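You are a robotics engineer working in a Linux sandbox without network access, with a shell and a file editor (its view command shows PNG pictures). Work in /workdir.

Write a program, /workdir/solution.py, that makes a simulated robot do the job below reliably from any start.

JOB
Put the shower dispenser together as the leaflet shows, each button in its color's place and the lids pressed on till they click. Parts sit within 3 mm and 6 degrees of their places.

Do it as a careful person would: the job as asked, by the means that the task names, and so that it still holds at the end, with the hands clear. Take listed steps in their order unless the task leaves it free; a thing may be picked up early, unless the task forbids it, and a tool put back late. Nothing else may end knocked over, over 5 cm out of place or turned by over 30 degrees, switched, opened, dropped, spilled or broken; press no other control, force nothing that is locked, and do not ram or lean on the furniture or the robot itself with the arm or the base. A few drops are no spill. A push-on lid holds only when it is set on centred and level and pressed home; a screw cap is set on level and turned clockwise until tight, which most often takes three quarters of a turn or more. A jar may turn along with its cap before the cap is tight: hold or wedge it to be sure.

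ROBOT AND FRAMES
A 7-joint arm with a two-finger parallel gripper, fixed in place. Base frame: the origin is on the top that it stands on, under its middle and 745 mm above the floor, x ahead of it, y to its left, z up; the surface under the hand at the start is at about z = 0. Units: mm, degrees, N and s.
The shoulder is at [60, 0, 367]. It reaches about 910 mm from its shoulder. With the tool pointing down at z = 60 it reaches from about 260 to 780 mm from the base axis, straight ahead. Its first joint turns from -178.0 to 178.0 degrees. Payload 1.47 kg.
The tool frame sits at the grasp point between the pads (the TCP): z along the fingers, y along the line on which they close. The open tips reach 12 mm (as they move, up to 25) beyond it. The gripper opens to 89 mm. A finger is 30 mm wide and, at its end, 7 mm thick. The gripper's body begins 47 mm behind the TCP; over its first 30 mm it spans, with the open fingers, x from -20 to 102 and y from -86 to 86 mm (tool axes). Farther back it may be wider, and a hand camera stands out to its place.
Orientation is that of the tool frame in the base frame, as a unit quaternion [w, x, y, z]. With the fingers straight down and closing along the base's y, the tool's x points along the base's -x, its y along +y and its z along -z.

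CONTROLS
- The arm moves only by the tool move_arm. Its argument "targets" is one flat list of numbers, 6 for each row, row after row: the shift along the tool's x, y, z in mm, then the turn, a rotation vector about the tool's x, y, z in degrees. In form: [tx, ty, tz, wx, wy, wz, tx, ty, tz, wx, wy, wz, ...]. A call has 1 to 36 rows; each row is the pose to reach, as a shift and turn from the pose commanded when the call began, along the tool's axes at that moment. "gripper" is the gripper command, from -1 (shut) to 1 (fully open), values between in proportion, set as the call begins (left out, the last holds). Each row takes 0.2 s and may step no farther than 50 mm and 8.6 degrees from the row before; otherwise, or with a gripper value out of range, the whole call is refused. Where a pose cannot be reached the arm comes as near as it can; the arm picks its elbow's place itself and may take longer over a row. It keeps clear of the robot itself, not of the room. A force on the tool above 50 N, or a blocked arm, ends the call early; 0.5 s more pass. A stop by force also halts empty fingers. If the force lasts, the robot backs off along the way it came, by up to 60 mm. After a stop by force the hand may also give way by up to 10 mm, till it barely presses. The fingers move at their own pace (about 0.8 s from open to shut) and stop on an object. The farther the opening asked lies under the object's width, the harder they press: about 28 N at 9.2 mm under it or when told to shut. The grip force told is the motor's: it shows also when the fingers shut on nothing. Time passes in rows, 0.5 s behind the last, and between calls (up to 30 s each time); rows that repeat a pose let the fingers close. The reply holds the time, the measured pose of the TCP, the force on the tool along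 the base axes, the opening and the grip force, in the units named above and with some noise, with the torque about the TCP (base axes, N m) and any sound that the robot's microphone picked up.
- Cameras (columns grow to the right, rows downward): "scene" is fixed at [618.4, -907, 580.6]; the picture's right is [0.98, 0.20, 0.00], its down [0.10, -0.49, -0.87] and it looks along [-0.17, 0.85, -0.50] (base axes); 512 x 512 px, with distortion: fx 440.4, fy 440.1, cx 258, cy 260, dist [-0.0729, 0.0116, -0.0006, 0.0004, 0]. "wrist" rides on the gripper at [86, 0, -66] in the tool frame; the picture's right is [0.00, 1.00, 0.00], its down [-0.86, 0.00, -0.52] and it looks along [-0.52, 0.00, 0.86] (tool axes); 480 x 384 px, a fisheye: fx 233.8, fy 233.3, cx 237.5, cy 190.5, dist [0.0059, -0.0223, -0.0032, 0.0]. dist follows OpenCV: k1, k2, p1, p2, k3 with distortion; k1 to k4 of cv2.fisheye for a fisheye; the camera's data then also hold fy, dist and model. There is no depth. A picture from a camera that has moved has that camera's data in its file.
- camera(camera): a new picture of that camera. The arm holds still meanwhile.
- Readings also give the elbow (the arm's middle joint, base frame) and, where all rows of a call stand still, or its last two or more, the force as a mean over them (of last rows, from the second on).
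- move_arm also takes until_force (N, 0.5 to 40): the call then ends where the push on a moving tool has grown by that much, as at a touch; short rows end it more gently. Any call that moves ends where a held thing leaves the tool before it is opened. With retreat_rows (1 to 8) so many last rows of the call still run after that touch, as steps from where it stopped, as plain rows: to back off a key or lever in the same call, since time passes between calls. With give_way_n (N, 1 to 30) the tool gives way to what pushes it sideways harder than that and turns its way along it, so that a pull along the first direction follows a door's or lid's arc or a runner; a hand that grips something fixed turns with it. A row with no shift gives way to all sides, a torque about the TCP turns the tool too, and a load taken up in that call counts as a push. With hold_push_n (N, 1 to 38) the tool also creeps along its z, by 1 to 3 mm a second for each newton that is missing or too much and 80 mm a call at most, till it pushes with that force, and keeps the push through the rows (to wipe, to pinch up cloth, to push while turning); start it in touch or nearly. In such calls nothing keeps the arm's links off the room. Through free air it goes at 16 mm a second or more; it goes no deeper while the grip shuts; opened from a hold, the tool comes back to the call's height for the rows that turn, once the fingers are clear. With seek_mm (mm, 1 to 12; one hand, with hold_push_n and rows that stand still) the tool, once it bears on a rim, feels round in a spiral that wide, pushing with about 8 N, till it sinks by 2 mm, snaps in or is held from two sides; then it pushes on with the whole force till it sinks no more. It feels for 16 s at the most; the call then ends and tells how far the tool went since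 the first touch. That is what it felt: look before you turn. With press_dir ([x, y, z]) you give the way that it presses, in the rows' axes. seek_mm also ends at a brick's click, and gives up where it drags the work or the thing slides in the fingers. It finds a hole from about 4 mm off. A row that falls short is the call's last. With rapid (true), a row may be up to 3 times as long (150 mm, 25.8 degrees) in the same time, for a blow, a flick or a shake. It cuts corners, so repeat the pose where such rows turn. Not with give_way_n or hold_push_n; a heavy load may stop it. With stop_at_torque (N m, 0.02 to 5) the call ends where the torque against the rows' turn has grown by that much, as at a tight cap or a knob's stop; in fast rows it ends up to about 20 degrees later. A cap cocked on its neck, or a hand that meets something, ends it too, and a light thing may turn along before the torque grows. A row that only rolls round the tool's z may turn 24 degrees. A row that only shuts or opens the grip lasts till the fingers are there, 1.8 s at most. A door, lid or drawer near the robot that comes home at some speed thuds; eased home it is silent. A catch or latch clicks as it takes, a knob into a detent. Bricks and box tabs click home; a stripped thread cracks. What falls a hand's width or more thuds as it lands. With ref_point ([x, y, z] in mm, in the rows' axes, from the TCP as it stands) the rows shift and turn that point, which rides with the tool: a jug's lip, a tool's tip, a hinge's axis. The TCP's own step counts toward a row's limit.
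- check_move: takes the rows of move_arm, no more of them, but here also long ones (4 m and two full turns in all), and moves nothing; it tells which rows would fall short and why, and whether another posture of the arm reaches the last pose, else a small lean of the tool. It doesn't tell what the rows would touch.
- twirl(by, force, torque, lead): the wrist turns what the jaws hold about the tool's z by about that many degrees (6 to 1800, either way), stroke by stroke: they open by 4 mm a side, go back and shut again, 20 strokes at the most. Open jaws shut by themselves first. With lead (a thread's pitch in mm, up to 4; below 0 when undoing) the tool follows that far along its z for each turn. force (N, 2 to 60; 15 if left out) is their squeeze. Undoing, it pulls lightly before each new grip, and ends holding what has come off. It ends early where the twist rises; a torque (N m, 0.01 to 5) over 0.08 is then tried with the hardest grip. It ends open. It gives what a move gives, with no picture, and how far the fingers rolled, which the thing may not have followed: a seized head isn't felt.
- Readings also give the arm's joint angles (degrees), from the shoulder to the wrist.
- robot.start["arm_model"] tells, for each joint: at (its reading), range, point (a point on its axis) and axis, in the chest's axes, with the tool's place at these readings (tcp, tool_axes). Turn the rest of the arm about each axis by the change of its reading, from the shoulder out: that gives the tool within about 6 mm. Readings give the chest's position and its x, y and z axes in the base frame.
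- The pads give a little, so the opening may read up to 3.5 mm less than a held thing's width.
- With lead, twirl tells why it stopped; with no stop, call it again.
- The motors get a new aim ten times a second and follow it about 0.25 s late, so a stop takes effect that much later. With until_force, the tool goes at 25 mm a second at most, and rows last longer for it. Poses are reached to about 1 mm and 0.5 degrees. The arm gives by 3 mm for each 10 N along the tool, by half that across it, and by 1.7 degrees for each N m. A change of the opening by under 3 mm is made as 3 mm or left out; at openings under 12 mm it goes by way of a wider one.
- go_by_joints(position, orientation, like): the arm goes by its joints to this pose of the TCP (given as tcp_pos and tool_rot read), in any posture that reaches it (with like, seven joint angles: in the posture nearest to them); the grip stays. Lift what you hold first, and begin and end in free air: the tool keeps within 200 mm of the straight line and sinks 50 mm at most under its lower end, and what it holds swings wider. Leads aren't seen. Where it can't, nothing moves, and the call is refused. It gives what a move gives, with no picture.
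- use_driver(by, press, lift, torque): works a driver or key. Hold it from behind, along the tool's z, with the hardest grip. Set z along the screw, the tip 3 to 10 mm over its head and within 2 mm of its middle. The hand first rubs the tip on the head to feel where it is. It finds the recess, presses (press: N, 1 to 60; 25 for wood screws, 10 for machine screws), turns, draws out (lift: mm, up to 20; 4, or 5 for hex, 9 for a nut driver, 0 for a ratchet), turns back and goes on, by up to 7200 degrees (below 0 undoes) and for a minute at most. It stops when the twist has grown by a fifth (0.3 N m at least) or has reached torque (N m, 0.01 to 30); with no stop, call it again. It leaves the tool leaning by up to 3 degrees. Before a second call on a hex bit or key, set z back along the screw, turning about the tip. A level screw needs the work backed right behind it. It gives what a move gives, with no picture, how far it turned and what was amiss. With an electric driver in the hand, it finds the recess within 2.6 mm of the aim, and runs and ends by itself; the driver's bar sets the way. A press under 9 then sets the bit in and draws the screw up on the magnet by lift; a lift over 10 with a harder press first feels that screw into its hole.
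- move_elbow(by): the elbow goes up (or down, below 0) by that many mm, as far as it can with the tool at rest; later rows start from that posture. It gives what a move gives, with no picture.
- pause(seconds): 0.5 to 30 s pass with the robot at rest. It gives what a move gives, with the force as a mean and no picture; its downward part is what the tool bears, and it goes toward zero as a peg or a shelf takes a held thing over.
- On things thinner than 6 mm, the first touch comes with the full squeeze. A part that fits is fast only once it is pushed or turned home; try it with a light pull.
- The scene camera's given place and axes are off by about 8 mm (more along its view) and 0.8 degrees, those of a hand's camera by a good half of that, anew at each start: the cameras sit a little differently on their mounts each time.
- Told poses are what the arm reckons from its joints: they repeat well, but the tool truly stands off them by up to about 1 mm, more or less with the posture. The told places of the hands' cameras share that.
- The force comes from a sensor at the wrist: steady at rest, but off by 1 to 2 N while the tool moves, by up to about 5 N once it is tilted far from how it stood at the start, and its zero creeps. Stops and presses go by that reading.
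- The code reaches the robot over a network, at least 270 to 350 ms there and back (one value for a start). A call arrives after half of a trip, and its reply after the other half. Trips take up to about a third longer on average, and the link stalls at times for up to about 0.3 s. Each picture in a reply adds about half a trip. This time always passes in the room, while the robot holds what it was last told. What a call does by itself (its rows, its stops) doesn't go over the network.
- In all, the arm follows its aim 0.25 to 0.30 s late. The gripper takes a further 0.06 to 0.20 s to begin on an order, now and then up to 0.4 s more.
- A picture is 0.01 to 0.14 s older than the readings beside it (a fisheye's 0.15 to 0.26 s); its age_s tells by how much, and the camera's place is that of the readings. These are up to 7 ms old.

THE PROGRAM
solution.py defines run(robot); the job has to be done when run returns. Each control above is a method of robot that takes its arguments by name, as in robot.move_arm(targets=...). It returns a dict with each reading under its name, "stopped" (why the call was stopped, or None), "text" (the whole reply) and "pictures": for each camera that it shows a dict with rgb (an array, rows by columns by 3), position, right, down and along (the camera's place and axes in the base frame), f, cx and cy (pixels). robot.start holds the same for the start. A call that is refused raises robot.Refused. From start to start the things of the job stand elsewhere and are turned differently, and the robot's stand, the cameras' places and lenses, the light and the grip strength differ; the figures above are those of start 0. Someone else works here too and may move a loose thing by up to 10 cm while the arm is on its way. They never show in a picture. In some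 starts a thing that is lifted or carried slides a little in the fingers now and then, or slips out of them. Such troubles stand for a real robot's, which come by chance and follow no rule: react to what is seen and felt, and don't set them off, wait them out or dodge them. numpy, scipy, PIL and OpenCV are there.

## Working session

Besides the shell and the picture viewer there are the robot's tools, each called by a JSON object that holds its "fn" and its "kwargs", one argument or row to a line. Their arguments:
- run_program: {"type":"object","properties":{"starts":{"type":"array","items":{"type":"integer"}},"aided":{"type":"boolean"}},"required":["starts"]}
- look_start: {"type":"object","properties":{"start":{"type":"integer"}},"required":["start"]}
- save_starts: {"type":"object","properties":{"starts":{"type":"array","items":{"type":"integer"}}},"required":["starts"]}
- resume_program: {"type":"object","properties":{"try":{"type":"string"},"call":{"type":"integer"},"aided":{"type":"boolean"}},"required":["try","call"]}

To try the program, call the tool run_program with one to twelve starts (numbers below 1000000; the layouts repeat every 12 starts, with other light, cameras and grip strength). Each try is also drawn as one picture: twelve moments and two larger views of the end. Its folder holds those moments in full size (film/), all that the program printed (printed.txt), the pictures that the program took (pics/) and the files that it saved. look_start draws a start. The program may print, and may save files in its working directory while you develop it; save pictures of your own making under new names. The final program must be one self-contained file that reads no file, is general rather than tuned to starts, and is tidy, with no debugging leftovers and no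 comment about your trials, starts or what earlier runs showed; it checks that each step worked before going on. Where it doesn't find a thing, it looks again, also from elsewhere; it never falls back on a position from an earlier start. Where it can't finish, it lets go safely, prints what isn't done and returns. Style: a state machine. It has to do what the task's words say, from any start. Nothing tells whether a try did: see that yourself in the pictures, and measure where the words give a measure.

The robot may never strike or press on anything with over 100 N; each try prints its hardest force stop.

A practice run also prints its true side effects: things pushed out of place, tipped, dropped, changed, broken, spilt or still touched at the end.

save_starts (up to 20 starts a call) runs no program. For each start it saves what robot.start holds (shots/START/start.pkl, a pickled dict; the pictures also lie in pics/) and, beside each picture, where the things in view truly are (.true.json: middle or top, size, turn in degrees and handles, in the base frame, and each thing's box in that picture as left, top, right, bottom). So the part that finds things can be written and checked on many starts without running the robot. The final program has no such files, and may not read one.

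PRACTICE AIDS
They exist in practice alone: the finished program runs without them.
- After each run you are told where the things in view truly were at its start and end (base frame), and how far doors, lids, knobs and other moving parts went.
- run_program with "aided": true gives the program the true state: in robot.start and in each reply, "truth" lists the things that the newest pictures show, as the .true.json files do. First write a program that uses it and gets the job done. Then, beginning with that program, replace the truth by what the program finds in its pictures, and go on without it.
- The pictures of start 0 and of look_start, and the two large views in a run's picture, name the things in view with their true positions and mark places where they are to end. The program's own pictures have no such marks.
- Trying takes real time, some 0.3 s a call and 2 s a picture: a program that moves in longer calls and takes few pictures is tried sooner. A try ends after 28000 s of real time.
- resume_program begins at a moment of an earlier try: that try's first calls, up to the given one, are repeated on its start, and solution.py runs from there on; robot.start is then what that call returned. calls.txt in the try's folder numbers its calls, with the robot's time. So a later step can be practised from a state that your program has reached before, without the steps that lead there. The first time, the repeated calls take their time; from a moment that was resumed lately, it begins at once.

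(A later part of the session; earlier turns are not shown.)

{"fn": "run_program", "kwargs": {
  "starts": [0,4,5,8,9,10],
  "aided": true
}}

```text
start 0: the program ran to its end; ended at 2237 s after 732 calls; force stops 0; side effects: none; picture: runs/035_start0/film.png
truly, at the start (base frame, mm): dispenser stand middle [370.0, -154.0, 61.0], turned -135.0 degrees; pump middle [166.0, 87.0, 21.0], turned 149.0 degrees; orange button middle [184.0, 224.0, 15.0], turned -41.0 degrees; soap chamber middle [575.0, -181.0, 45.0], turned -52.0 degrees; pump middle [489.0, 175.0, 21.0], turned -90.0 degrees; purple button middle [541.0, -54.0, 15.0], turned -73.0 degrees; soap chamber middle [375.0, 34.0, 45.0], turned 143.0 degrees; pump middle [106.0, 272.0, 21.0], turned 122.0 degrees; green button middle [472.0, 70.0, 15.0], turned -26.0 degrees; soap chamber middle [782.0, -226.0, 45.0], turned 35.0 degrees; chamber lid middle [596.0, -329.0, 11.0], turned 35.0 degrees; chamber lid middle [757.0, -58.0, 11.0], turned 113.0 degrees; chamber lid middle [462.0, -289.0, 11.0], turned 172.0 degrees
truly, at the end (base frame, mm): dispenser stand middle [370.0, -154.0, 61.0], turned -135.0 degrees; pump middle [424.0, -97.0, 71.0], turned -135.0 degrees; orange button middle [184.0, 224.0, 15.0], turned -41.0 degrees; soap chamber middle [575.0, -181.0, 45.0], turned -52.0 degrees; pump middle [340.0, -125.0, 53.0], turned -119.0 degrees; soap chamber middle [375.0, 34.0, 45.0], turned 143.0 degrees; pump middle [313.0, -207.0, 71.0], turned -135.0 degrees; green button middle [472.0, 70.0, 15.0], turned -26.0 degrees; soap chamber middle [782.0, -226.0, 45.0], turned 35.0 degrees; chamber lid middle [596.0, -329.0, 11.0], turned 35.0 degrees; chamber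 lid middle [757.0, -58.0, 11.0], turned 113.0 degrees; chamber lid middle [462.0, -289.0, 11.0], turned 172.0 degrees; leaflet middle [306.0, 442.0, 133.0], turned -46.0 degrees
Setback: the button slipped out of the fingers.
Setback: no pump was found within reach.
Setback: no pump was found within reach.
Setback: no pump was found within reach.
Setback: no pump was found within reach.
Setback: no pump was found within reach.
Setback: no pump was found within reach.
Setback: no pump was found within reach.
Setback: no pump was found within reach.
Setback: no pump was found within reach.
Not done: middle pump, left button, middle button, right button, left chamber, middle chamber, right chamber, left lid, middle lid, right lid.

start 4: the program ran to its end; ended at 2626 s after 596 calls; force stops 0; side effects: none; picture: runs/035_start4/film.png
truly, at the start (base frame, mm): dispenser stand middle [456.0, 61.0, 61.0], turned 45.0 degrees; pump middle [249.0, 5.0, 21.0], turned -67.0 degrees; orange button middle [138.0, 368.0, 15.0], turned -26.0 degrees; soap chamber middle [577.0, -32.0, 45.0], turned 75.0 degrees; pump middle [278.0, -88.0, 21.0], turned -40.0 degrees; purple button middle [242.0, 291.0, 15.0], turned 152.0 degrees; soap chamber middle [715.0, -128.0, 45.0], turned -66.0 degrees; pump middle [329.0, 146.0, 21.0], turned 73.0 degrees; green button middle [80.0, 421.0, 15.0], turned -80.0 degrees; soap chamber middle [477.0, -174.0, 45.0], turned -4.0 degrees; chamber lid middle [382.0, -309.0, 11.0], turned -37.0 degrees; chamber lid middle [470.0, -401.0, 11.0], turned -19.0 degrees; chamber lid middle [751.0, -267.0, 11.0], turned 30.0 degrees
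truly, at the end (base frame, mm): dispenser stand middle [456.0, 61.0, 61.0], turned 45.0 degrees; pump middle [457.0, 59.0, 71.0], turned 45.0 degrees; orange button middle [505.0, 23.0, 20.0], turned -30.0 degrees; soap chamber middle [577.0, -32.0, 45.0], turned 75.0 degrees; pump middle [401.0, 4.0, 71.0], turned 45.0 degrees; purple button middle [460.0, 114.0, 75.0], turned -133.0 degrees; soap chamber middle [715.0, -128.0, 45.0], turned -66.0 degrees; pump middle [513.0, 115.0, 71.0], turned 45.0 degrees; green button middle [536.0, 91.0, 72.0], turned 45.0 degrees; soap chamber middle [477.0, -174.0, 45.0], turned -4.0 degrees; chamber lid middle [382.0, -309.0, 11.0], turned -37.0 degrees; chamber lid middle [470.0, -401.0, 11.0], turned -19.0 degrees; chamber lid middle [751.0, -267.0, 11.0], turned 30.0 degrees; leaflet middle [335.0, 419.0, 133.0], turned -44.0 degrees
Setback: the button slipped out of the fingers.
Setback: the button slipped out of the fingers.
Setback: no button was found within reach.
Setback: no button was found within reach.
Setback: no button was found within reach.
Setback: no button was found within reach.
CAPPED

start 5: the program ran to its end; ended at 2601 s after 1017 calls; force stops 0; side effects: none; picture: runs/035_start5/film.png
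truly, at the start (base frame, mm): dispenser stand middle [287.0, 301.0, 61.0], turned 88.0 degrees; pump middle [230.0, 106.0, 21.0], turned 7.0 degrees; orange button middle [130.0, 315.0, 15.0], turned 148.0 degrees; soap chamber middle [570.0, 506.0, 45.0], turned -50.0 degrees; pump middle [-184.0, 304.0, 21.0], turned 11.0 degrees; purple button middle [-298.0, 284.0, 15.0], turned -24.0 degrees; soap chamber middle [543.0, 362.0, 45.0], turned -61.0 degrees; pump middle [-95.0, 280.0, 21.0], turned 149.0 degrees; green button middle [165.0, 398.0, 15.0], turned -95.0 degrees; soap chamber middle [594.0, 221.0, 45.0], turned -142.0 degrees; chamber lid middle [452.0, 3.0, 11.0], turned -52.0 degrees; chamber lid middle [356.0, 55.0, 11.0], turned 171.0 degrees; chamber lid middle [419.0, 193.0, 11.0], turned -132.0 degrees
truly, at the end (base frame, mm): dispenser stand middle [287.0, 301.0, 61.0], turned 88.0 degrees; pump middle [293.0, 379.0, 71.0], turned 88.0 degrees; orange button middle [320.0, 221.0, 72.0], turned 87.0 degrees; soap chamber middle [676.0, 351.0, 26.0], turned -57.0 degrees; pump middle [286.0, 223.0, 71.0], turned 87.0 degrees; purple button middle [336.0, 306.0, 20.0], turned 116.0 degrees; soap chamber middle [268.0, 223.0, 129.0], turned 87.0 degrees; pump middle [335.0, 305.0, 53.0], turned 116.0 degrees; green button middle [326.0, 377.0, 72.0], turned 88.0 degrees; soap chamber middle [274.0, 379.0, 129.0], turned 88.0 degrees; chamber lid middle [452.0, 3.0, 11.0], turned -52.0 degrees; chamber lid middle [356.0, 55.0, 11.0], turned 171.0 degrees; chamber lid middle [419.0, 193.0, 11.0], turned -132.0 degrees
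Setback: a part has left its place.
Setback: the button slipped out of the fingers.
Setback: the chamber slipped out of the fingers.
Setback: the chamber slipped out of the fingers.
Setback: no pump was found within reach.
Setback: no pump was found within reach.
Setback: no pump was found within reach.
Setback: no pump was found within reach.
Setback: no pump was found within reach.
Setback: no pump was found within reach.
CAPPED

start 8: the program ran to its end; ended at 2454 s after 1088 calls; force stops 0; side effects: soap chamber1 on the floor; picture: runs/035_start8/film.png
truly, at the start (base frame, mm): dispenser stand middle [226.0, -195.0, 61.0], turned -87.0 degrees; pump middle [355.0, 52.0, 21.0], turned 33.0 degrees; orange button middle [367.0, -48.0, 15.0], turned -141.0 degrees; soap chamber middle [464.0, -504.0, 45.0], turned -111.0 degrees; pump middle [363.0, -163.0, 21.0], turned 177.0 degrees; purple button middle [193.0, 189.0, 15.0], turned -12.0 degrees; soap chamber middle [375.0, -312.0, 45.0], turned -172.0 degrees; pump middle [379.0, 249.0, 21.0], turned 176.0 degrees; green button middle [244.0, 97.0, 15.0], turned 58.0 degrees; soap chamber middle [359.0, -404.0, 45.0], turned -137.0 degrees; chamber lid middle [184.0, -434.0, 11.0], turned 134.0 degrees; chamber lid middle [218.0, -693.0, 11.0], turned -39.0 degrees; chamber lid middle [148.0, -588.0, 11.0], turned -171.0 degrees
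truly, at the end (base frame, mm): dispenser stand middle [226.0, -195.0, 61.0], turned -87.0 degrees; pump middle [178.0, -193.0, 53.0], turned -115.0 degrees; orange button middle [180.0, -117.0, 20.0], turned -111.0 degrees; soap chamber middle [464.0, -504.0, 45.0], turned -111.0 degrees; pump middle [228.0, -273.0, 71.0], turned -87.0 degrees; purple button middle [176.0, -193.0, 20.0], turned -113.0 degrees; pump middle [182.0, -118.0, 53.0], turned -112.0 degrees; green button middle [195.0, -274.0, 72.0], turned -87.0 degrees; soap chamber middle [247.0, -272.0, 129.0], turned -87.0 degrees; chamber lid middle [184.0, -434.0, 11.0], turned 134.0 degrees; chamber lid middle [218.0, -693.0, 11.0], turned -39.0 degrees; chamber lid middle [148.0, -588.0, 11.0], turned -171.0 degrees
Setback: the pump is not where it was seen.
Setback: the pump slipped out of the fingers.
Setback: the pump slipped out of the fingers.
Setback: the chamber slipped out of the fingers.
Setback: the chamber slipped out of the fingers.
Setback: no pump was found within reach.
Setback: no pump was found within reach.
Setback: no pump was found within reach.
Setback: no pump was found within reach.
Setback: no pump was found within reach.
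Setback: no pump was found within reach.
Setback: no pump was found within reach.
Setback: no pump was found within reach.
Setback: no pump was found within reach.
Not done: left pump, middle pump, left button, middle button, left chamber, middle chamber, left lid, middle lid, right lid.

start 9: the program ran to its end; ended at 1499 s after 831 calls; force stops 0; side effects: none; picture: runs/035_start9/film.png
truly, at the start (base frame, mm): dispenser stand middle [338.0, 213.0, 61.0], turned -86.0 degrees; pump middle [159.0, 208.0, 21.0], turned 11.0 degrees; orange button middle [-14.0, 229.0, 15.0], turned 179.0 degrees; soap chamber middle [540.0, 50.0, 45.0], turned -144.0 degrees; pump middle [45.0, 277.0, 21.0], turned 176.0 degrees; purple button middle [144.0, 287.0, 15.0], turned -11.0 degrees; soap chamber middle [575.0, 458.0, 45.0], turned -94.0 degrees; pump middle [-79.0, 288.0, 21.0], turned 171.0 degrees; green button middle [196.0, 370.0, 15.0], turned 79.0 degrees; soap chamber middle [534.0, 300.0, 45.0], turned -53.0 degrees; chamber lid middle [374.0, 414.0, 11.0], turned -8.0 degrees; chamber lid middle [718.0, 281.0, 11.0], turned -10.0 degrees; chamber lid middle [798.0, 388.0, 11.0], turned -35.0 degrees; leaflet middle [91.0, 534.0, 133.0], turned 1.0 degrees
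truly, at the end (base frame, mm): dispenser stand middle [338.0, 213.0, 61.0], turned -86.0 degrees; pump middle [331.0, 291.0, 71.0], turned -86.0 degrees; orange button middle [298.0, 289.0, 72.0], turned -86.0 degrees; soap chamber middle [362.0, 137.0, 129.0], turned -86.0 degrees; pump middle [337.0, 213.0, 71.0], turned -85.0 degrees; purple button middle [303.0, 210.0, 72.0], turned -85.0 degrees; soap chamber middle [355.0, 215.0, 129.0], turned -86.0 degrees; pump middle [343.0, 135.0, 71.0], turned -86.0 degrees; green button middle [310.0, 132.0, 72.0], turned -86.0 degrees; soap chamber middle [349.0, 293.0, 129.0], turned -86.0 degrees; chamber lid middle [350.0, 215.0, 178.0], turned 94.0 degrees; chamber lid middle [357.0, 137.0, 178.0], turned -86.0 degrees; chamber lid middle [344.0, 293.0, 178.0], turned 94.0 degrees
Setback: the left pump stopped 4 mm short of its seat.
Setback: the lid slipped out of the fingers.
Setback: the lid is not where it was seen.
Setback: the right lid did not click.
Setback: the right lid did not click.
Setback: the right lid did not click.
Setback: the lid slipped out of the fingers.
The dispenser is put together.

start 10: the program ran to its end; ended at 2475 s after 976 calls; force stops 0; side effects: none; picture: runs/035_start10/film.png
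truly, at the start (base frame, mm): dispenser stand middle [284.0, 245.0, 61.0], turned 2.0 degrees; pump middle [-112.0, 392.0, 21.0], turned -119.0 degrees; orange button middle [-99.0, 265.0, 15.0], turned -64.0 degrees; soap chamber middle [285.0, 408.0, 45.0], turned 151.0 degrees; pump middle [172.0, 373.0, 21.0], turned 155.0 degrees; purple button middle [340.0, 106.0, 15.0], turned 118.0 degrees; soap chamber middle [497.0, 280.0, 45.0], turned -154.0 degrees; pump middle [32.0, 295.0, 21.0], turned 55.0 degrees; soap chamber middle [583.0, 251.0, 45.0], turned 10.0 degrees; chamber lid middle [551.0, 460.0, 11.0], turned -75.0 degrees; chamber lid middle [736.0, 289.0, 11.0], turned 155.0 degrees; chamber lid middle [449.0, 447.0, 11.0], turned 108.0 degrees
truly, at the end (base frame, mm): dispenser stand middle [284.0, 246.0, 61.0], turned 2.0 degrees; pump middle [206.0, 242.0, 71.0], turned 2.0 degrees; orange button middle [207.0, 208.0, 72.0], turned 2.0 degrees; soap chamber middle [362.0, 265.0, 129.0], turned 1.0 degrees; pump middle [362.0, 246.0, 71.0], turned 1.0 degrees; purple button middle [285.0, 211.0, 72.0], turned 2.0 degrees; soap chamber middle [284.0, 263.0, 129.0], turned 4.0 degrees; pump middle [284.0, 244.0, 71.0], turned 2.0 degrees; green button middle [362.0, 212.0, 72.0], turned 1.0 degrees; soap chamber middle [554.0, 49.0, 31.0], turned 113.0 degrees; chamber lid middle [551.0, 460.0, 11.0], turned -75.0 degrees; chamber lid middle [736.0, 289.0, 11.0], turned 155.0 degrees; chamber lid middle [449.0, 447.0, 11.0], turned 108.0 degrees
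Setback: the button is not where it was seen.
Setback: the chamber slipped out of the fingers.
Setback: no pump was found within reach.
Setback: no pump was found within reach.
Setback: no pump was found within reach.
Setback: no pump was found within reach.
Setback: no pump was found within reach.
Setback: no pump was found within reach.
Setback: no pump was found within reach.
Setback: no pump was found within reach.
Setback: the stand could not be seen from close by.
Not done: right pump, right button, left chamber, right chamber, left lid, middle lid, right lid.
```

```bash
cd /workdir; for s in 0 4 5 8 9 10; do echo == $s; grep -nE "DROP|TRUTH|review|SETBACK|straighten|Traceback" runs/035_start$s/log.txt | awk '{k=$0; sub(/^[0-9]+:/,"",k)} !seen[k]++ || /DROP/' | cut -c1-170; done
```

```text
== 0
297:     review xxx......... []
327:DROP middle button from [  0.1 -35.6 135. ] yaw 0
330:SETBACK the button slipped out of the fingers
363:     review x.x......... []
364:     TRUTH pump [  1.5 -41.3  53. ] yaw 16 tilt 90
365:     TRUTH purple button [  2.2 -43.4  20. ] yaw 15 tilt 90
389:     TRUTH pump [  1.5 -41.1  53. ] yaw 16 tilt 90
390:     TRUTH purple button [  2.2 -43.3  20. ] yaw 15 tilt 90
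425:SETBACK no pump was found within reach
464:     TRUTH pump [  1.4 -41.2  53. ] yaw 16 tilt 90
465:     TRUTH purple button [  2.1 -43.3  20. ] yaw 15 tilt 90
554:     TRUTH purple button [  2.3 -43.2  20. ] yaw 15 tilt 90
620:     TRUTH pump [  1.4 -41.4  53. ] yaw 16 tilt 90
621:     TRUTH purple button [  2.1 -43.5  20. ] yaw 15 tilt 90
699:     TRUTH pump [  1.4 -41.   53. ] yaw 16 tilt 90
700:     TRUTH purple button [  2.2 -43.1  20. ] yaw 15 tilt 90
765:     TRUTH pump [  1.3 -41.   53. ] yaw 16 tilt 90
766:     TRUTH purple button [  2.  -43.1  20. ] yaw 15 tilt 90
831:     TRUTH pump [  1.4 -40.9  53. ] yaw 16 tilt 90
832:     TRUTH purple button [  2.1 -43.   20. ] yaw 15 tilt 90
991:     TRUTH pump [  1.5 -41.   53. ] yaw 16 tilt 90
992:     TRUTH purple button [  2.2 -43.2  20. ] yaw 15 tilt 90
== 4
245:     review xxx......... []
276:DROP middle button from [ 30.9  45.4 127.5] yaw 24
279:SETBACK the button slipped out of the fingers
305:     TRUTH purple button [40.5 34.6 75. ] yaw 176 tilt 101
346:     TRUTH purple button [40.6 34.6 75. ] yaw 176 tilt 101
415:DROP left button from [-56.9 -19.2 134.4] yaw 16
446:     TRUTH orange button [  7.1 -60.9  20. ] yaw -75 tilt 90
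480:     TRUTH orange button [  7.3 -61.   20. ] yaw -75 tilt 90
481:     TRUTH purple button [40.6 34.5 75. ] yaw 176 tilt 101
590:SETBACK no button was found within reach
621:     review xxx..x...... []
622:     TRUTH orange button [  7.2 -61.   20. ] yaw -75 tilt 90
623:     TRUTH purple button [39.9 35.2 75. ] yaw -178 tilt 100
624:     TRUTH green button [ 77.2 -34.9  72. ] yaw 0 tilt 3
693:     TRUTH orange button [  7.  -60.8  20. ] yaw -75 tilt 90
694:     TRUTH purple button [39.6 35.3 75. ] yaw -178 tilt 100
695:     TRUTH green button [ 77.1 -34.7  72. ] yaw 0 tilt 3
788:     TRUTH orange button [  7.2 -60.9  20. ] yaw -75 tilt 90
789:     TRUTH purple button [39.8 35.2 75. ] yaw -178 tilt 100
790:     TRUTH green button [ 77.3 -34.8  72. ] yaw 0 tilt 3
855:     TRUTH orange button [  7.1 -61.   20. ] yaw -75 tilt 90
856:     TRUTH purple button [39.8 35.1 75. ] yaw -178 tilt 100
== 5
257:     review xxx......... []
258:SETBACK a part has left its place
313:DROP right button from [ 83.8 -14.1 133.9] yaw 24
316:SETBACK the button slipped out of the fingers
344:     TRUTH green button [ 28.1 -94.4  22. ] yaw 130 tilt 90
580:     review xxxxxx...... []
608:DROP right chamber from [ 84.2 -14.1 170.1] yaw 21
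611:SETBACK the chamber slipped out of the fingers
640:     review xxxxx....... [('right button', 1.2, 5.5, -20.2, 48.7, 5.7, 2.9)]
641:     TRUTH pump [ 80.1 -16.7  71. ] yaw 4 tilt 49
642:     TRUTH green button [ 81.1 -40.6  46. ] yaw 4 tilt 49
658:straighten t=900 button right button
882:DROP middle chamber from [ 43.9 -25.8 197.1] yaw 28
911:     review x.xx.xx.x... []
912:     TRUTH orange button [-78.5 -35.7  72. ] yaw -1 tilt 3
913:     TRUTH purple button [  7.1 -48.3  20. ] yaw 28 tilt 90
914:     TRUTH pump [  6.1 -47.3  53. ] yaw 28 tilt 90
962:     TRUTH orange button [-78.5 -35.8  72. ] yaw -1 tilt 3
1002:SETBACK no pump was found within reach
1057:     TRUTH purple button [  7.1 -48.   20. ] yaw 28 tilt 90
1058:     TRUTH pump [  6.1 -47.1  53. ] yaw 28 tilt 90
1147:     review x.xx.xx.x... [('middle pump', -0.6, -0.9, -2.0, -1.3, -10.6, -179.2)]
1149:     TRUTH purple button [  7.1 -48.2  20. ] yaw 28 tilt 90
1150:     TRUTH pump [  6.1 -47.2  53. ] yaw 28 tilt 90
1227:     review x.xx.xx.x... [('middle pump', 0.2, -2.4, -0.4, -1.9, 12.4, 178.9)]
1228:     TRUTH orange button [-78.6 -35.8  72. ] yaw -1 tilt 3
1229:     TRUTH purple button [  7.  -48.3  20. ] yaw 28 tilt 90
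1230:     TRUTH pump [  5.9 -47.3  53. ] yaw 28 tilt 90
1394:     review x.xx.xx.x... [('middle pump', -2.7, -0.1, -4.3, -6.7, -12.0, -176.9)]
1397:     TRUTH pump [  6.  -47.3  53. ] yaw 28 tilt 90
== 8
54:SETBACK the pump is not where it was seen
82:     review ............ []
114:DROP right pump from [ 78.3  12.3 139.9] yaw 0
117:SETBACK the pump slipped out of the fingers
145:     review ..x......... []
179:DROP middle pump from [  0.4  11.7 139.8] yaw 0
210:     review .xx......... []
283:     review xxx......... []
628:     review xxxxxx...... []
656:DROP right chamber from [ 83.4  63.3 162.3] yaw 155
659:SETBACK the chamber slipped out of the fingers
843:DROP middle chamber from [ 48.8 -20.7 182.3] yaw -1
879:     review ..x..x..x... []
880:     TRUTH pump [ -3.8 -47.2  53. ] yaw -28 tilt 90
881:     TRUTH orange button [-79.6 -41.4  20. ] yaw -24 tilt 90
882:     TRUTH purple button [ -3.9 -49.2  20. ] yaw -26 tilt 90
883:     TRUTH pump [-78.5 -39.4  53. ] yaw -25 tilt 90
912:     TRUTH pump [ -3.6 -47.2  53. ] yaw -28 tilt 90
913:     TRUTH orange button [-79.4 -41.4  20. ] yaw -24 tilt 90
914:     TRUTH purple button [ -3.7 -49.2  20. ] yaw -26 tilt 90
915:     TRUTH pump [-78.3 -39.4  53. ] yaw -25 tilt 90
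937:SETBACK no pump was found within reach
975:     TRUTH pump [ -3.8 -47.3  53. ] yaw -28 tilt 90
977:     TRUTH purple button [ -3.9 -49.3  20. ] yaw -26 tilt 90
1048:     TRUTH pump [ -3.6 -47.1  53. ] yaw -28 tilt 90
1049:     TRUTH orange button [-79.4 -41.2  20. ] yaw -24 tilt 90
1050:     TRUTH purple button [ -3.7 -49.1  20. ] yaw -26 tilt 90
1051:     TRUTH pump [-78.3 -39.3  53. ] yaw -25 tilt 90
1122:     TRUTH orange button [-79.6 -41.3  20. ] yaw -24 tilt 90
1191:     review ..x..x..x... [('left pump', 6.7, -7.3, -6.7, 1.2, -3.2, -179.7)]
1192:     TRUTH pump [ -3.5 -47.1  53. ] yaw -28 tilt 90
1193:     TRUTH orange button [-79.3 -41.2  20. ] yaw -24 tilt 90
1194:     TRUTH purple button [ -3.6 -49.1  20. ] yaw -26 tilt 90
1195:     TRUTH pump [-78.2 -39.3  53. ] yaw -25 tilt 90
1264:     TRUTH pump [ -3.8 -47.5  53. ] yaw -28 tilt 90
1265:     TRUTH orange button [-79.6 -41.6  20. ] yaw -24 tilt 90
1266:     TRUTH purple button [ -3.9 -49.5  20. ] yaw -26 tilt 90
1267:     TRUTH pump [-78.5 -39.6  53. ] yaw -25 tilt 90
1345:     TRUTH purple button [ -4.  -49.2  20. ] yaw -26 tilt 90
1422:     TRUTH pump [ -3.7 -47.4  53. ] yaw -28 tilt 90
1423:     TRUTH orange button [-79.5 -41.5  20. ] yaw -24 tilt 90
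1424:     TRUTH purple button [ -3.8 -49.4  20. ] yaw -26 tilt 90
1425:     TRUTH pump [-78.4 -39.5  53. ] yaw -25 tilt 90
1493:     TRUTH pump [ -3.5 -47.3  53. ] yaw -28 tilt 90
1494:     TRUTH orange button [-79.3 -41.5  20. ] yaw -24 tilt 90
1495:     TRUTH purple button [ -3.7 -49.3  20. ] yaw -26 tilt 90
1496:     TRUTH pump [-78.2 -39.5  53. ] yaw -25 tilt 90
== 9
205:SETBACK the left pump stopped 4 mm short of its seat
235:     review ............ []
414:     review xxx......... []
618:     review xxxxxx...... []
821:     review xxxxxxxxx... []
852:DROP middle lid from [  0.1  12.2 215.2] yaw -90
855:SETBACK the lid slipped out of the fingers
883:     review xxxxxxxxx... [('right lid', -1.6, -2.4, 3.0, 0.0, 0.0, -0.3)]
893:SETBACK the lid is not where it was seen
917:     review xxxxxxxxx..x []
930:SETBACK the right lid did not click
1037:     review xxxxxxxxx.x. []
1170:DROP left lid from [-84.8  26.7 215.2] yaw 177
1201:     review xxxxxxxxx.xx [('left lid', -6.0, 14.3, 7.5, 2.0, -0.8, -4.1)]
1202:     TRUTH chamber lid [-84.3  28.  185. ] yaw 176 tilt 0
1272:     review xxxxxxxxxxxx []
== 10
222:     review xxx......... []
241:SETBACK the button is not where it was seen
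266:     TRUTH purple button [ -35.9 -102.8   15. ] yaw 121 tilt 0
543:     review xxxxxx...... []
697:DROP left chamber from [-11.4  19.3 207.3] yaw -2
700:SETBACK the chamber slipped out of the fingers
727:     review xx.xx..x.... []
728:     TRUTH soap chamber [ 69.4 -33.5 200. ] yaw -21 tilt 90
773:     TRUTH green button [ 77.2 -35.9  72. ] yaw -1 tilt 3
811:SETBACK no pump was found within reach
853:     TRUTH green button [ 77.1 -36.   72. ] yaw -1 tilt 3
1016:     TRUTH green button [ 77.  -35.6  72. ] yaw -1 tilt 3
1096:     TRUTH green button [ 77.  -36.1  72. ] yaw -1 tilt 3
1165:     TRUTH green button [ 77.2 -36.1  72. ] yaw -1 tilt 3
1256:     TRUTH green button [ 77.4 -36.   72. ] yaw -1 tilt 3
1394:SETBACK the stand could not be seen from close by
```

```bash
cd /workdir; ls runs | tail -8; ls runs/035_start0/film; cmp solution.py runs/035_start0/solution.py && echo same
```

```text
034_start49
034_start50
035_start0
035_start10
035_start4
035_start5
035_start8
035_start9
00_0s.png
01_50s.png
02_128s.png
03_182s.png
04_287s.png
05_442s.png
06_766s.png
07_1019s.png
08_1265s.png
09_1481s.png
10_1847s.png
11_2237s.png
same
```

```bash
cd /workdir; sed -n 50,206p runs/035_start9/log.txt | grep -v "trial\|look" | cut -c1-125 | sed 's/move_arm  -> //; s/ w40.0//' | head -120; grep -n "parts \[" runs/035_start5/log.txt | head -3 | cut -c1-420
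```

```text
     locate pump agree 0.82/144 at [156.  220.    0.2] rot [-0.2 -0. ] yaw 11.4
   #37 88s [150.3 248.4  68.5] F[ 0.1 -0.2 -0.2] w55.9 
     locate pump agree 0.78/99 at [155.9 220.4   0.5] rot [-0.2 -0. ] yaw 11.2
   #39 90s [151.8 245.5  62. ] F[ 0.1  0.  -0.2] w55.9 
   #40 93s move_arm {'until_force': 7} -> [153.8 228.4  33. ] F[ 0.1 -0.1 -0.3] w55.9 
   #41 95s move_arm {'gripper': -1.0} -> [153.8 228.5  33.1] F[ 0.2 -0.1  0. ] 
   #42 97s [140.3 297.  152.8] F[-0.1 -0.2 -0.7] 
carry t=97 pump 
put_aside t=97 pump 
   #43 100s go_by_joints  -> [299.3 363.8 165.1] F[ 0.   0.  -0.7]  q [57, 28, 5, 106, -11, 74, -14]
   #44 103s go_by_joints  -> [615.3 195.5 152.8] F[ 0.1  0.1 -0.8]  q [25, 64, -3, 46, -8, 98, -21]
set_down t=103 pump 
   #46 106s [616.4 195.9  57.8] F[ 0.   0.1 -0.7] 
   #47 110s move_arm {'until_force': 4} -> [616.4 195.7  33.3] F[0.5 0.  0.4] stopped in row 16: the force on the tool
   #48 112s move_arm {'gripper': 0.25984251968503935} -> [616.4 195.7  33.3] F[ 0.2 -0.1 -0.3] w55.9 
   #49 114s [616.4 196.3 153.3] F[ 0.1  0.  -0.2] w55.9 
   state 49
choose t=114 pump 
examine t=114 pump 
   #50 117s go_by_joints  -> [556.3 224.  161.3] F[ 0.   0.1 -0.1] w55.9  q [30, 25, -3, 113, -10, 39, -101]
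   #52 120s go_by_joints  -> [645.1 224.6 160.7] F[-0.1  0.   0. ] w55.9  q [21, 47, 1, 74, -4, 66, -21]
   state 53
choose t=120 pump 
   #54 126s go_by_joints  -> [610.1 189.2 156.3] F[-0.2  0.1 -0.2] w55.9  q [33, 34, -16, 100, 12, 47, 146]
pick t=126 pump left pump
   #55 128s move_arm {'gripper': 0.25984251968503935} -> [610.3 190.9 156.2] F[-0.1  0.2  0. ] w55.9 
     locate pump agree 0.78/135 at [610.5 189.9   0. ] rot [-0.1 -0.1] yaw -45.0
   #58 130s [610.  189.7  71.3] F[-0.2  0.1  0. ] w55.9 
     locate pump agree 0.76/162 at [610.3 190.1   0.2] rot [-0.  -0.1] yaw -45.1
   #60 132s [610.4 189.8  65.1] F[-0.1  0.   0. ] w55.9 
   #61 134s move_arm {'until_force': 7} -> [610.  190.5  36.1] F[0.  0.1 0.1] w55.9 
   #62 136s move_arm {'gripper': -1.0} -> [609.8 190.4  36. ] F[0.  0.  0.5] 
   #63 139s [610.1 190.5 156.4] F[-0.2  0.2 -0.3] 
carry t=139 pump left pump
     held SLID [-0.2  0.  41.9] [0.  0.  0.1]
   #65 142s go_by_joints  -> [601.8 195.5 156.3] F[ 0.7 -0.1 -0.5]  q [24, 33, -6, 101, 7, 48, 115]
   #66 144s go_by_joints  -> [540.1 229.5 179.6] F[-0.1  0.  -0.5]  q [-1, 26, 27, 112, -10, 46, 31]
   #67 148s go_by_joints  -> [343.4 291.3 182.2] F[-0.2 -0.2 -0.4]  q [-38, 26, 84, 139, -38, 46, -111]
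insert t=148 pump left pump
     held  [ 0.1 -0.  41.9] [0.3 0.1 0.1]
     sight_seat stand agree 0.71/233 at [337.9 212.4   0.2] rot [0. 0.] yaw -85.6
   #70 151s [343.8 291.6 109.8] F[-0.4 -0.2 -0.4] 
     held  [-0.3 -0.1 42. ] [-0.   0.2  0.1]
     sight_seat stand agree 0.58/195 at [338.1 212.8   0.7] rot [0. 0.] yaw -85.8
   #72 153s [342.7 291.3 100.4] F[-0.1  0.  -0.3] 
   #73 154s [342.8 291.2 101.1] F[-0.1  0.  -0.5] 
   #74 156s [343.3 291.7  99.9] F[-0.3  0.  -0.4] 
   #75 157s [343.2 291.4  98.4] F[-0.3 -0.1 -0.3] 
   #76 159s [343.3 291.6  97.2] F[-0.2  0.  -0.3] 
   #77 160s [343.2 291.2  95.6] F[-0.4 -0.2  0.5] 
   #78 162s [343.5 291.5  95.4] F[-0.9 -1.4  5.7] 
   #79 163s [343.3 291.3 101.2] F[-0.3  0.1 -0.6] 
   #80 164s [343.1 291.8 109.9] F[-0.1 -0.1 -0.5] 
     held  [-0.1 -0.1 41.8] [0.2 0.2 0.1]
     sight_seat stand agree 0.55/194 at [338.  213.    0.6] rot [0. 0.] yaw -85.7
   #82 167s [341.9 291.4 100.7] F[-0.3  0.  -0.2] 
   #83 168s [341.9 291.4 100.8] F[-0.2 -0.1 -0.3] 
   #84 170s [342.1 291.5  99.7] F[-0.2  0.2 -0.6] 
   #85 171s [341.9 291.2  98.7] F[-0.1  0.  -0.4] 
   #86 172s [342.  291.2  97.3] F[-0.1 -0.1 -0.5] 
   #87 174s [342.  291.3  95.9] F[-0.2 -0.1  0.1] 
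   #88 176s [342.3 291.7  95.7] F[-0.5 -1.   5.4] 
   #89 177s [342.7 291.9  95.7] F[-1.  -2.8  9.1] 
   #90 178s [342.7 291.1  99. ] F[-0.1  0.2 -0.3] 
   #91 180s [343.1 291.3 109.8] F[-0.1 -0.1 -0.6] 
     held  [-0.  -0.1 41.8] [0.2 0.2 0.1]
     sight_seat stand agree 0.53/195 at [337.6 213.1   0.5] rot [0. 0.] yaw -85.8
   #93 182s [343.2 291.4 100.3] F[-0.2  0.  -0.5] 
   #94 183s [343.2 291.5 101.4] F[-0.2  0.  -0.6] 
   #95 185s [343.7 291.5  99.9] F[-0.2 -0.1 -0.6] 
   #96 186s [343.4 291.6  98.6] F[-0.1  0.  -0.5] 
   #97 188s [343.6 291.4  97.2] F[-0.2  0.  -0.4] 
   #98 189s [343.6 291.7  96.1] F[ 0.  -0.3  0.6] 
   #99 191s [343.8 291.8  95.9] F[-0.7 -1.8  5.7] 
   #100 192s [343.6 291.5 100.6] F[-0.1 -0.1 -0.6] 
   #101 194s [343.7 291.6 109.9] F[-0.2  0.  -0.7] 
     held  [-0.1 -0.1 41.9] [0.2 0.2 0.1]
     sight_seat stand agree 0.57/195 at [337.6 213.    0.6] rot [0. 0.] yaw -85.7
   #103 196s [344.4 291.2 100.3] F[-0.1  0.  -0.5] 
   #104 197s [345.2 292.  101.6] F[-0.1 -0.1 -0.5] 
   #105 198s [345.1 291.7 100.5] F[-0.2 -0.2 -0.4] 
   #106 200s [345.2 291.7  98.9] F[-0.2 -0.1 -0.5] 
   #107 202s [345.1 291.7  97.6] F[-0.1  0.  -0.3] 
   #108 203s [345.1 291.8  96. ] F[-0.9 -0.1  1.4] 
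   #109 204s [345.1 291.9  95.9] F[-1.9 -1.7  6.1] 
   #110 206s [344.9 292.  100.6] F[-0.1 -0.2 -0.7] 
   #111 207s [343.9 291.5 109.9] F[-0.4  0.  -0.6] 
     held  [-0.2 -0.1 41.9] [0.1 0.2 0.1]
     sight_seat stand agree 0.54/197 at [337.5 212.7   0.4] rot [0. 0.] yaw -85.8
   #113 209s [342.9 293.1 101.3] F[-0.3 -0.1 -0.4] 
   #114 211s [342.9 293.1 101.3] F[-0.3  0.  -0.4] 
   #115 212s [343.  292.8 100.2] F[-0.1 -1.7  0.7] 
   #116 214s [343.3 292.5  99.7] F[-0.4 -3.2  4.6] 
   #117 215s [343.  291.9  96.2] F[ 0.2 -2.5 -0.2] 
   #118 217s [343.1 291.8  95.7] F[ 0.1 -1.4  1.9] 
   #119 218s [342.9 291.8  95.5] F[-0.5 -2.5  5.8] 
   #120 220s [342.8 291.6 100.6] F[-0.2  0.1 -0.6] 
   #121 221s [343.4 291.8 110.3] F[-0.2  0.1 -0.5] 
     held  [ 0.  -0.1 41.8] [0.2 0.2 0. ]
     sight_seat stand agree 0.54/195 at [337.9 213.    0.5] rot [0. 0.] yaw -85.7
   #123 223s [342.9 289.8 100.8] F[-0.2 -0.2 -0.6] 
   #124 225s [343.5 288.9 100.7] F[-0.2  0.2 -0.1] 
   #125 226s [343.6 290.   99.7] F[-0.4  1.5  1.5] 
   #126 228s [343.4 290.3  97.5] F[-0.4  2.1 -0.4] 
   #127 229s [343.3 290.5  96.4] F[-0.2  0.8 -0.2] 
   #128 230s [343.5 291.   95.9] F[-0.4  0.   3. ] 
   #129 232s [343.7 291.1  95.8] F[-0.7 -0.8  6. ] 
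   #130 233s [342.9 290.3  99.6] F[-0.3  0.6 -0.1] 
   #131 235s [343.9 292.1 110.4] F[-0.1  0.  -0.5] 
     held  [-0.1 -0.1 41.9] [0.1 0.2 0. ]
     sight_seat stand agree 0.59/197 at [337.8 212.9   0.4] rot [0. 0.] yaw -85.6
   #133 237s [340.4 290.5 101. ] F[ 0.1  0.  -0.4] 
   #134 238s [340.5 291.9 100.9] F[-0.2  0.  -0.3] 
   #135 240s [340.5 291.5  99.4] F[-0.2  0.1 -0.4] 
   #136 241s [340.6 291.7  98.1] F[ 0.2  0.  -0.3] 
   #137 243s [340.9 291.5  96.7] F[ 0.6  0.  -0.1] 
   #138 244s [341.1 291.6  95.7] F[ 0.1 -1.1  3.6] 
   #139 246s [341.2 291.6  95.6] F[-0.6 -2.1  6.3] 
   #140 247s [340.3 290.9 100.7] F[-0.3  0.  -0.7] 
   #141 248s [343.3 292.6 109.8] F[-0.2  0.1 -0.7] 
43:     parts [('lid', 453, 3, 38), ('chamber', 570, 507, -50), ('chamber', 544, 363, -61), ('chamber', 594, 222, -141), ('lid', 357, 54, 81), ('lid', 419, 193, 48), ('pump', -95, 281, 150), ('pump', -184, 305, 11), ('pump', 230, 107, 8), ('button', -299, 285, -24), ('button', 165, 398, -95)] missing 1
46:     parts [('chamber', 570, 507, -50), ('chamber', 544, 363, -61), ('chamber', 594, 222, -141), ('lid', 453, 3, 38), ('lid', 357, 54, 81), ('lid', 419, 193, 48), ('pump', -95, 281, 150), ('pump', -184, 305, 11), ('pump', 230, 106, 8), ('button', -299, 285, -24), ('button', 165, 398, -95)] missing 1
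49:     parts [('chamber', 570, 507, -50), ('chamber', 544, 363, -61), ('chamber', 594, 222, -141), ('lid', 357, 54, 81), ('lid', 454, 3, 38), ('lid', 419, 193, 48), ('pump', -95, 281, 150), ('pump', -184, 305, 11), ('pump', 230, 106, 8), ('button', -299, 285, -24), ('button', 165, 398, -95)] missing 1
```

```bash
cd /workdir; ls; wc -l src/*.py; cat build.sh; ls runs | tail -20
```

```text
build.sh
dev
pics
runs
shots
solution.py
src
start0
tmp
   113 src/a_geom.py
   125 src/b_shapes.py
   141 src/c_view.py
   282 src/d_plan.py
   129 src/e_arm.py
   115 src/f_table.py
   117 src/g_fit.py
   124 src/h_find.py
   201 src/i_grasp.py
   244 src/j_scene.py
   484 src/k_job.py
  2075 total
#!/bin/bash
cd /workdir; cat src/[a-z]_*.py > dev/lib.py; cat dev/lib.py "$@" > solution.py
031_start37
032_start36
032_start37
032_start39
032_start40
032_start41
032_start42
033_start39
034_start43
034_start44
034_start45
034_start48
034_start49
034_start50
035_start0
035_start10
035_start4
035_start5
035_start8
035_start9
```

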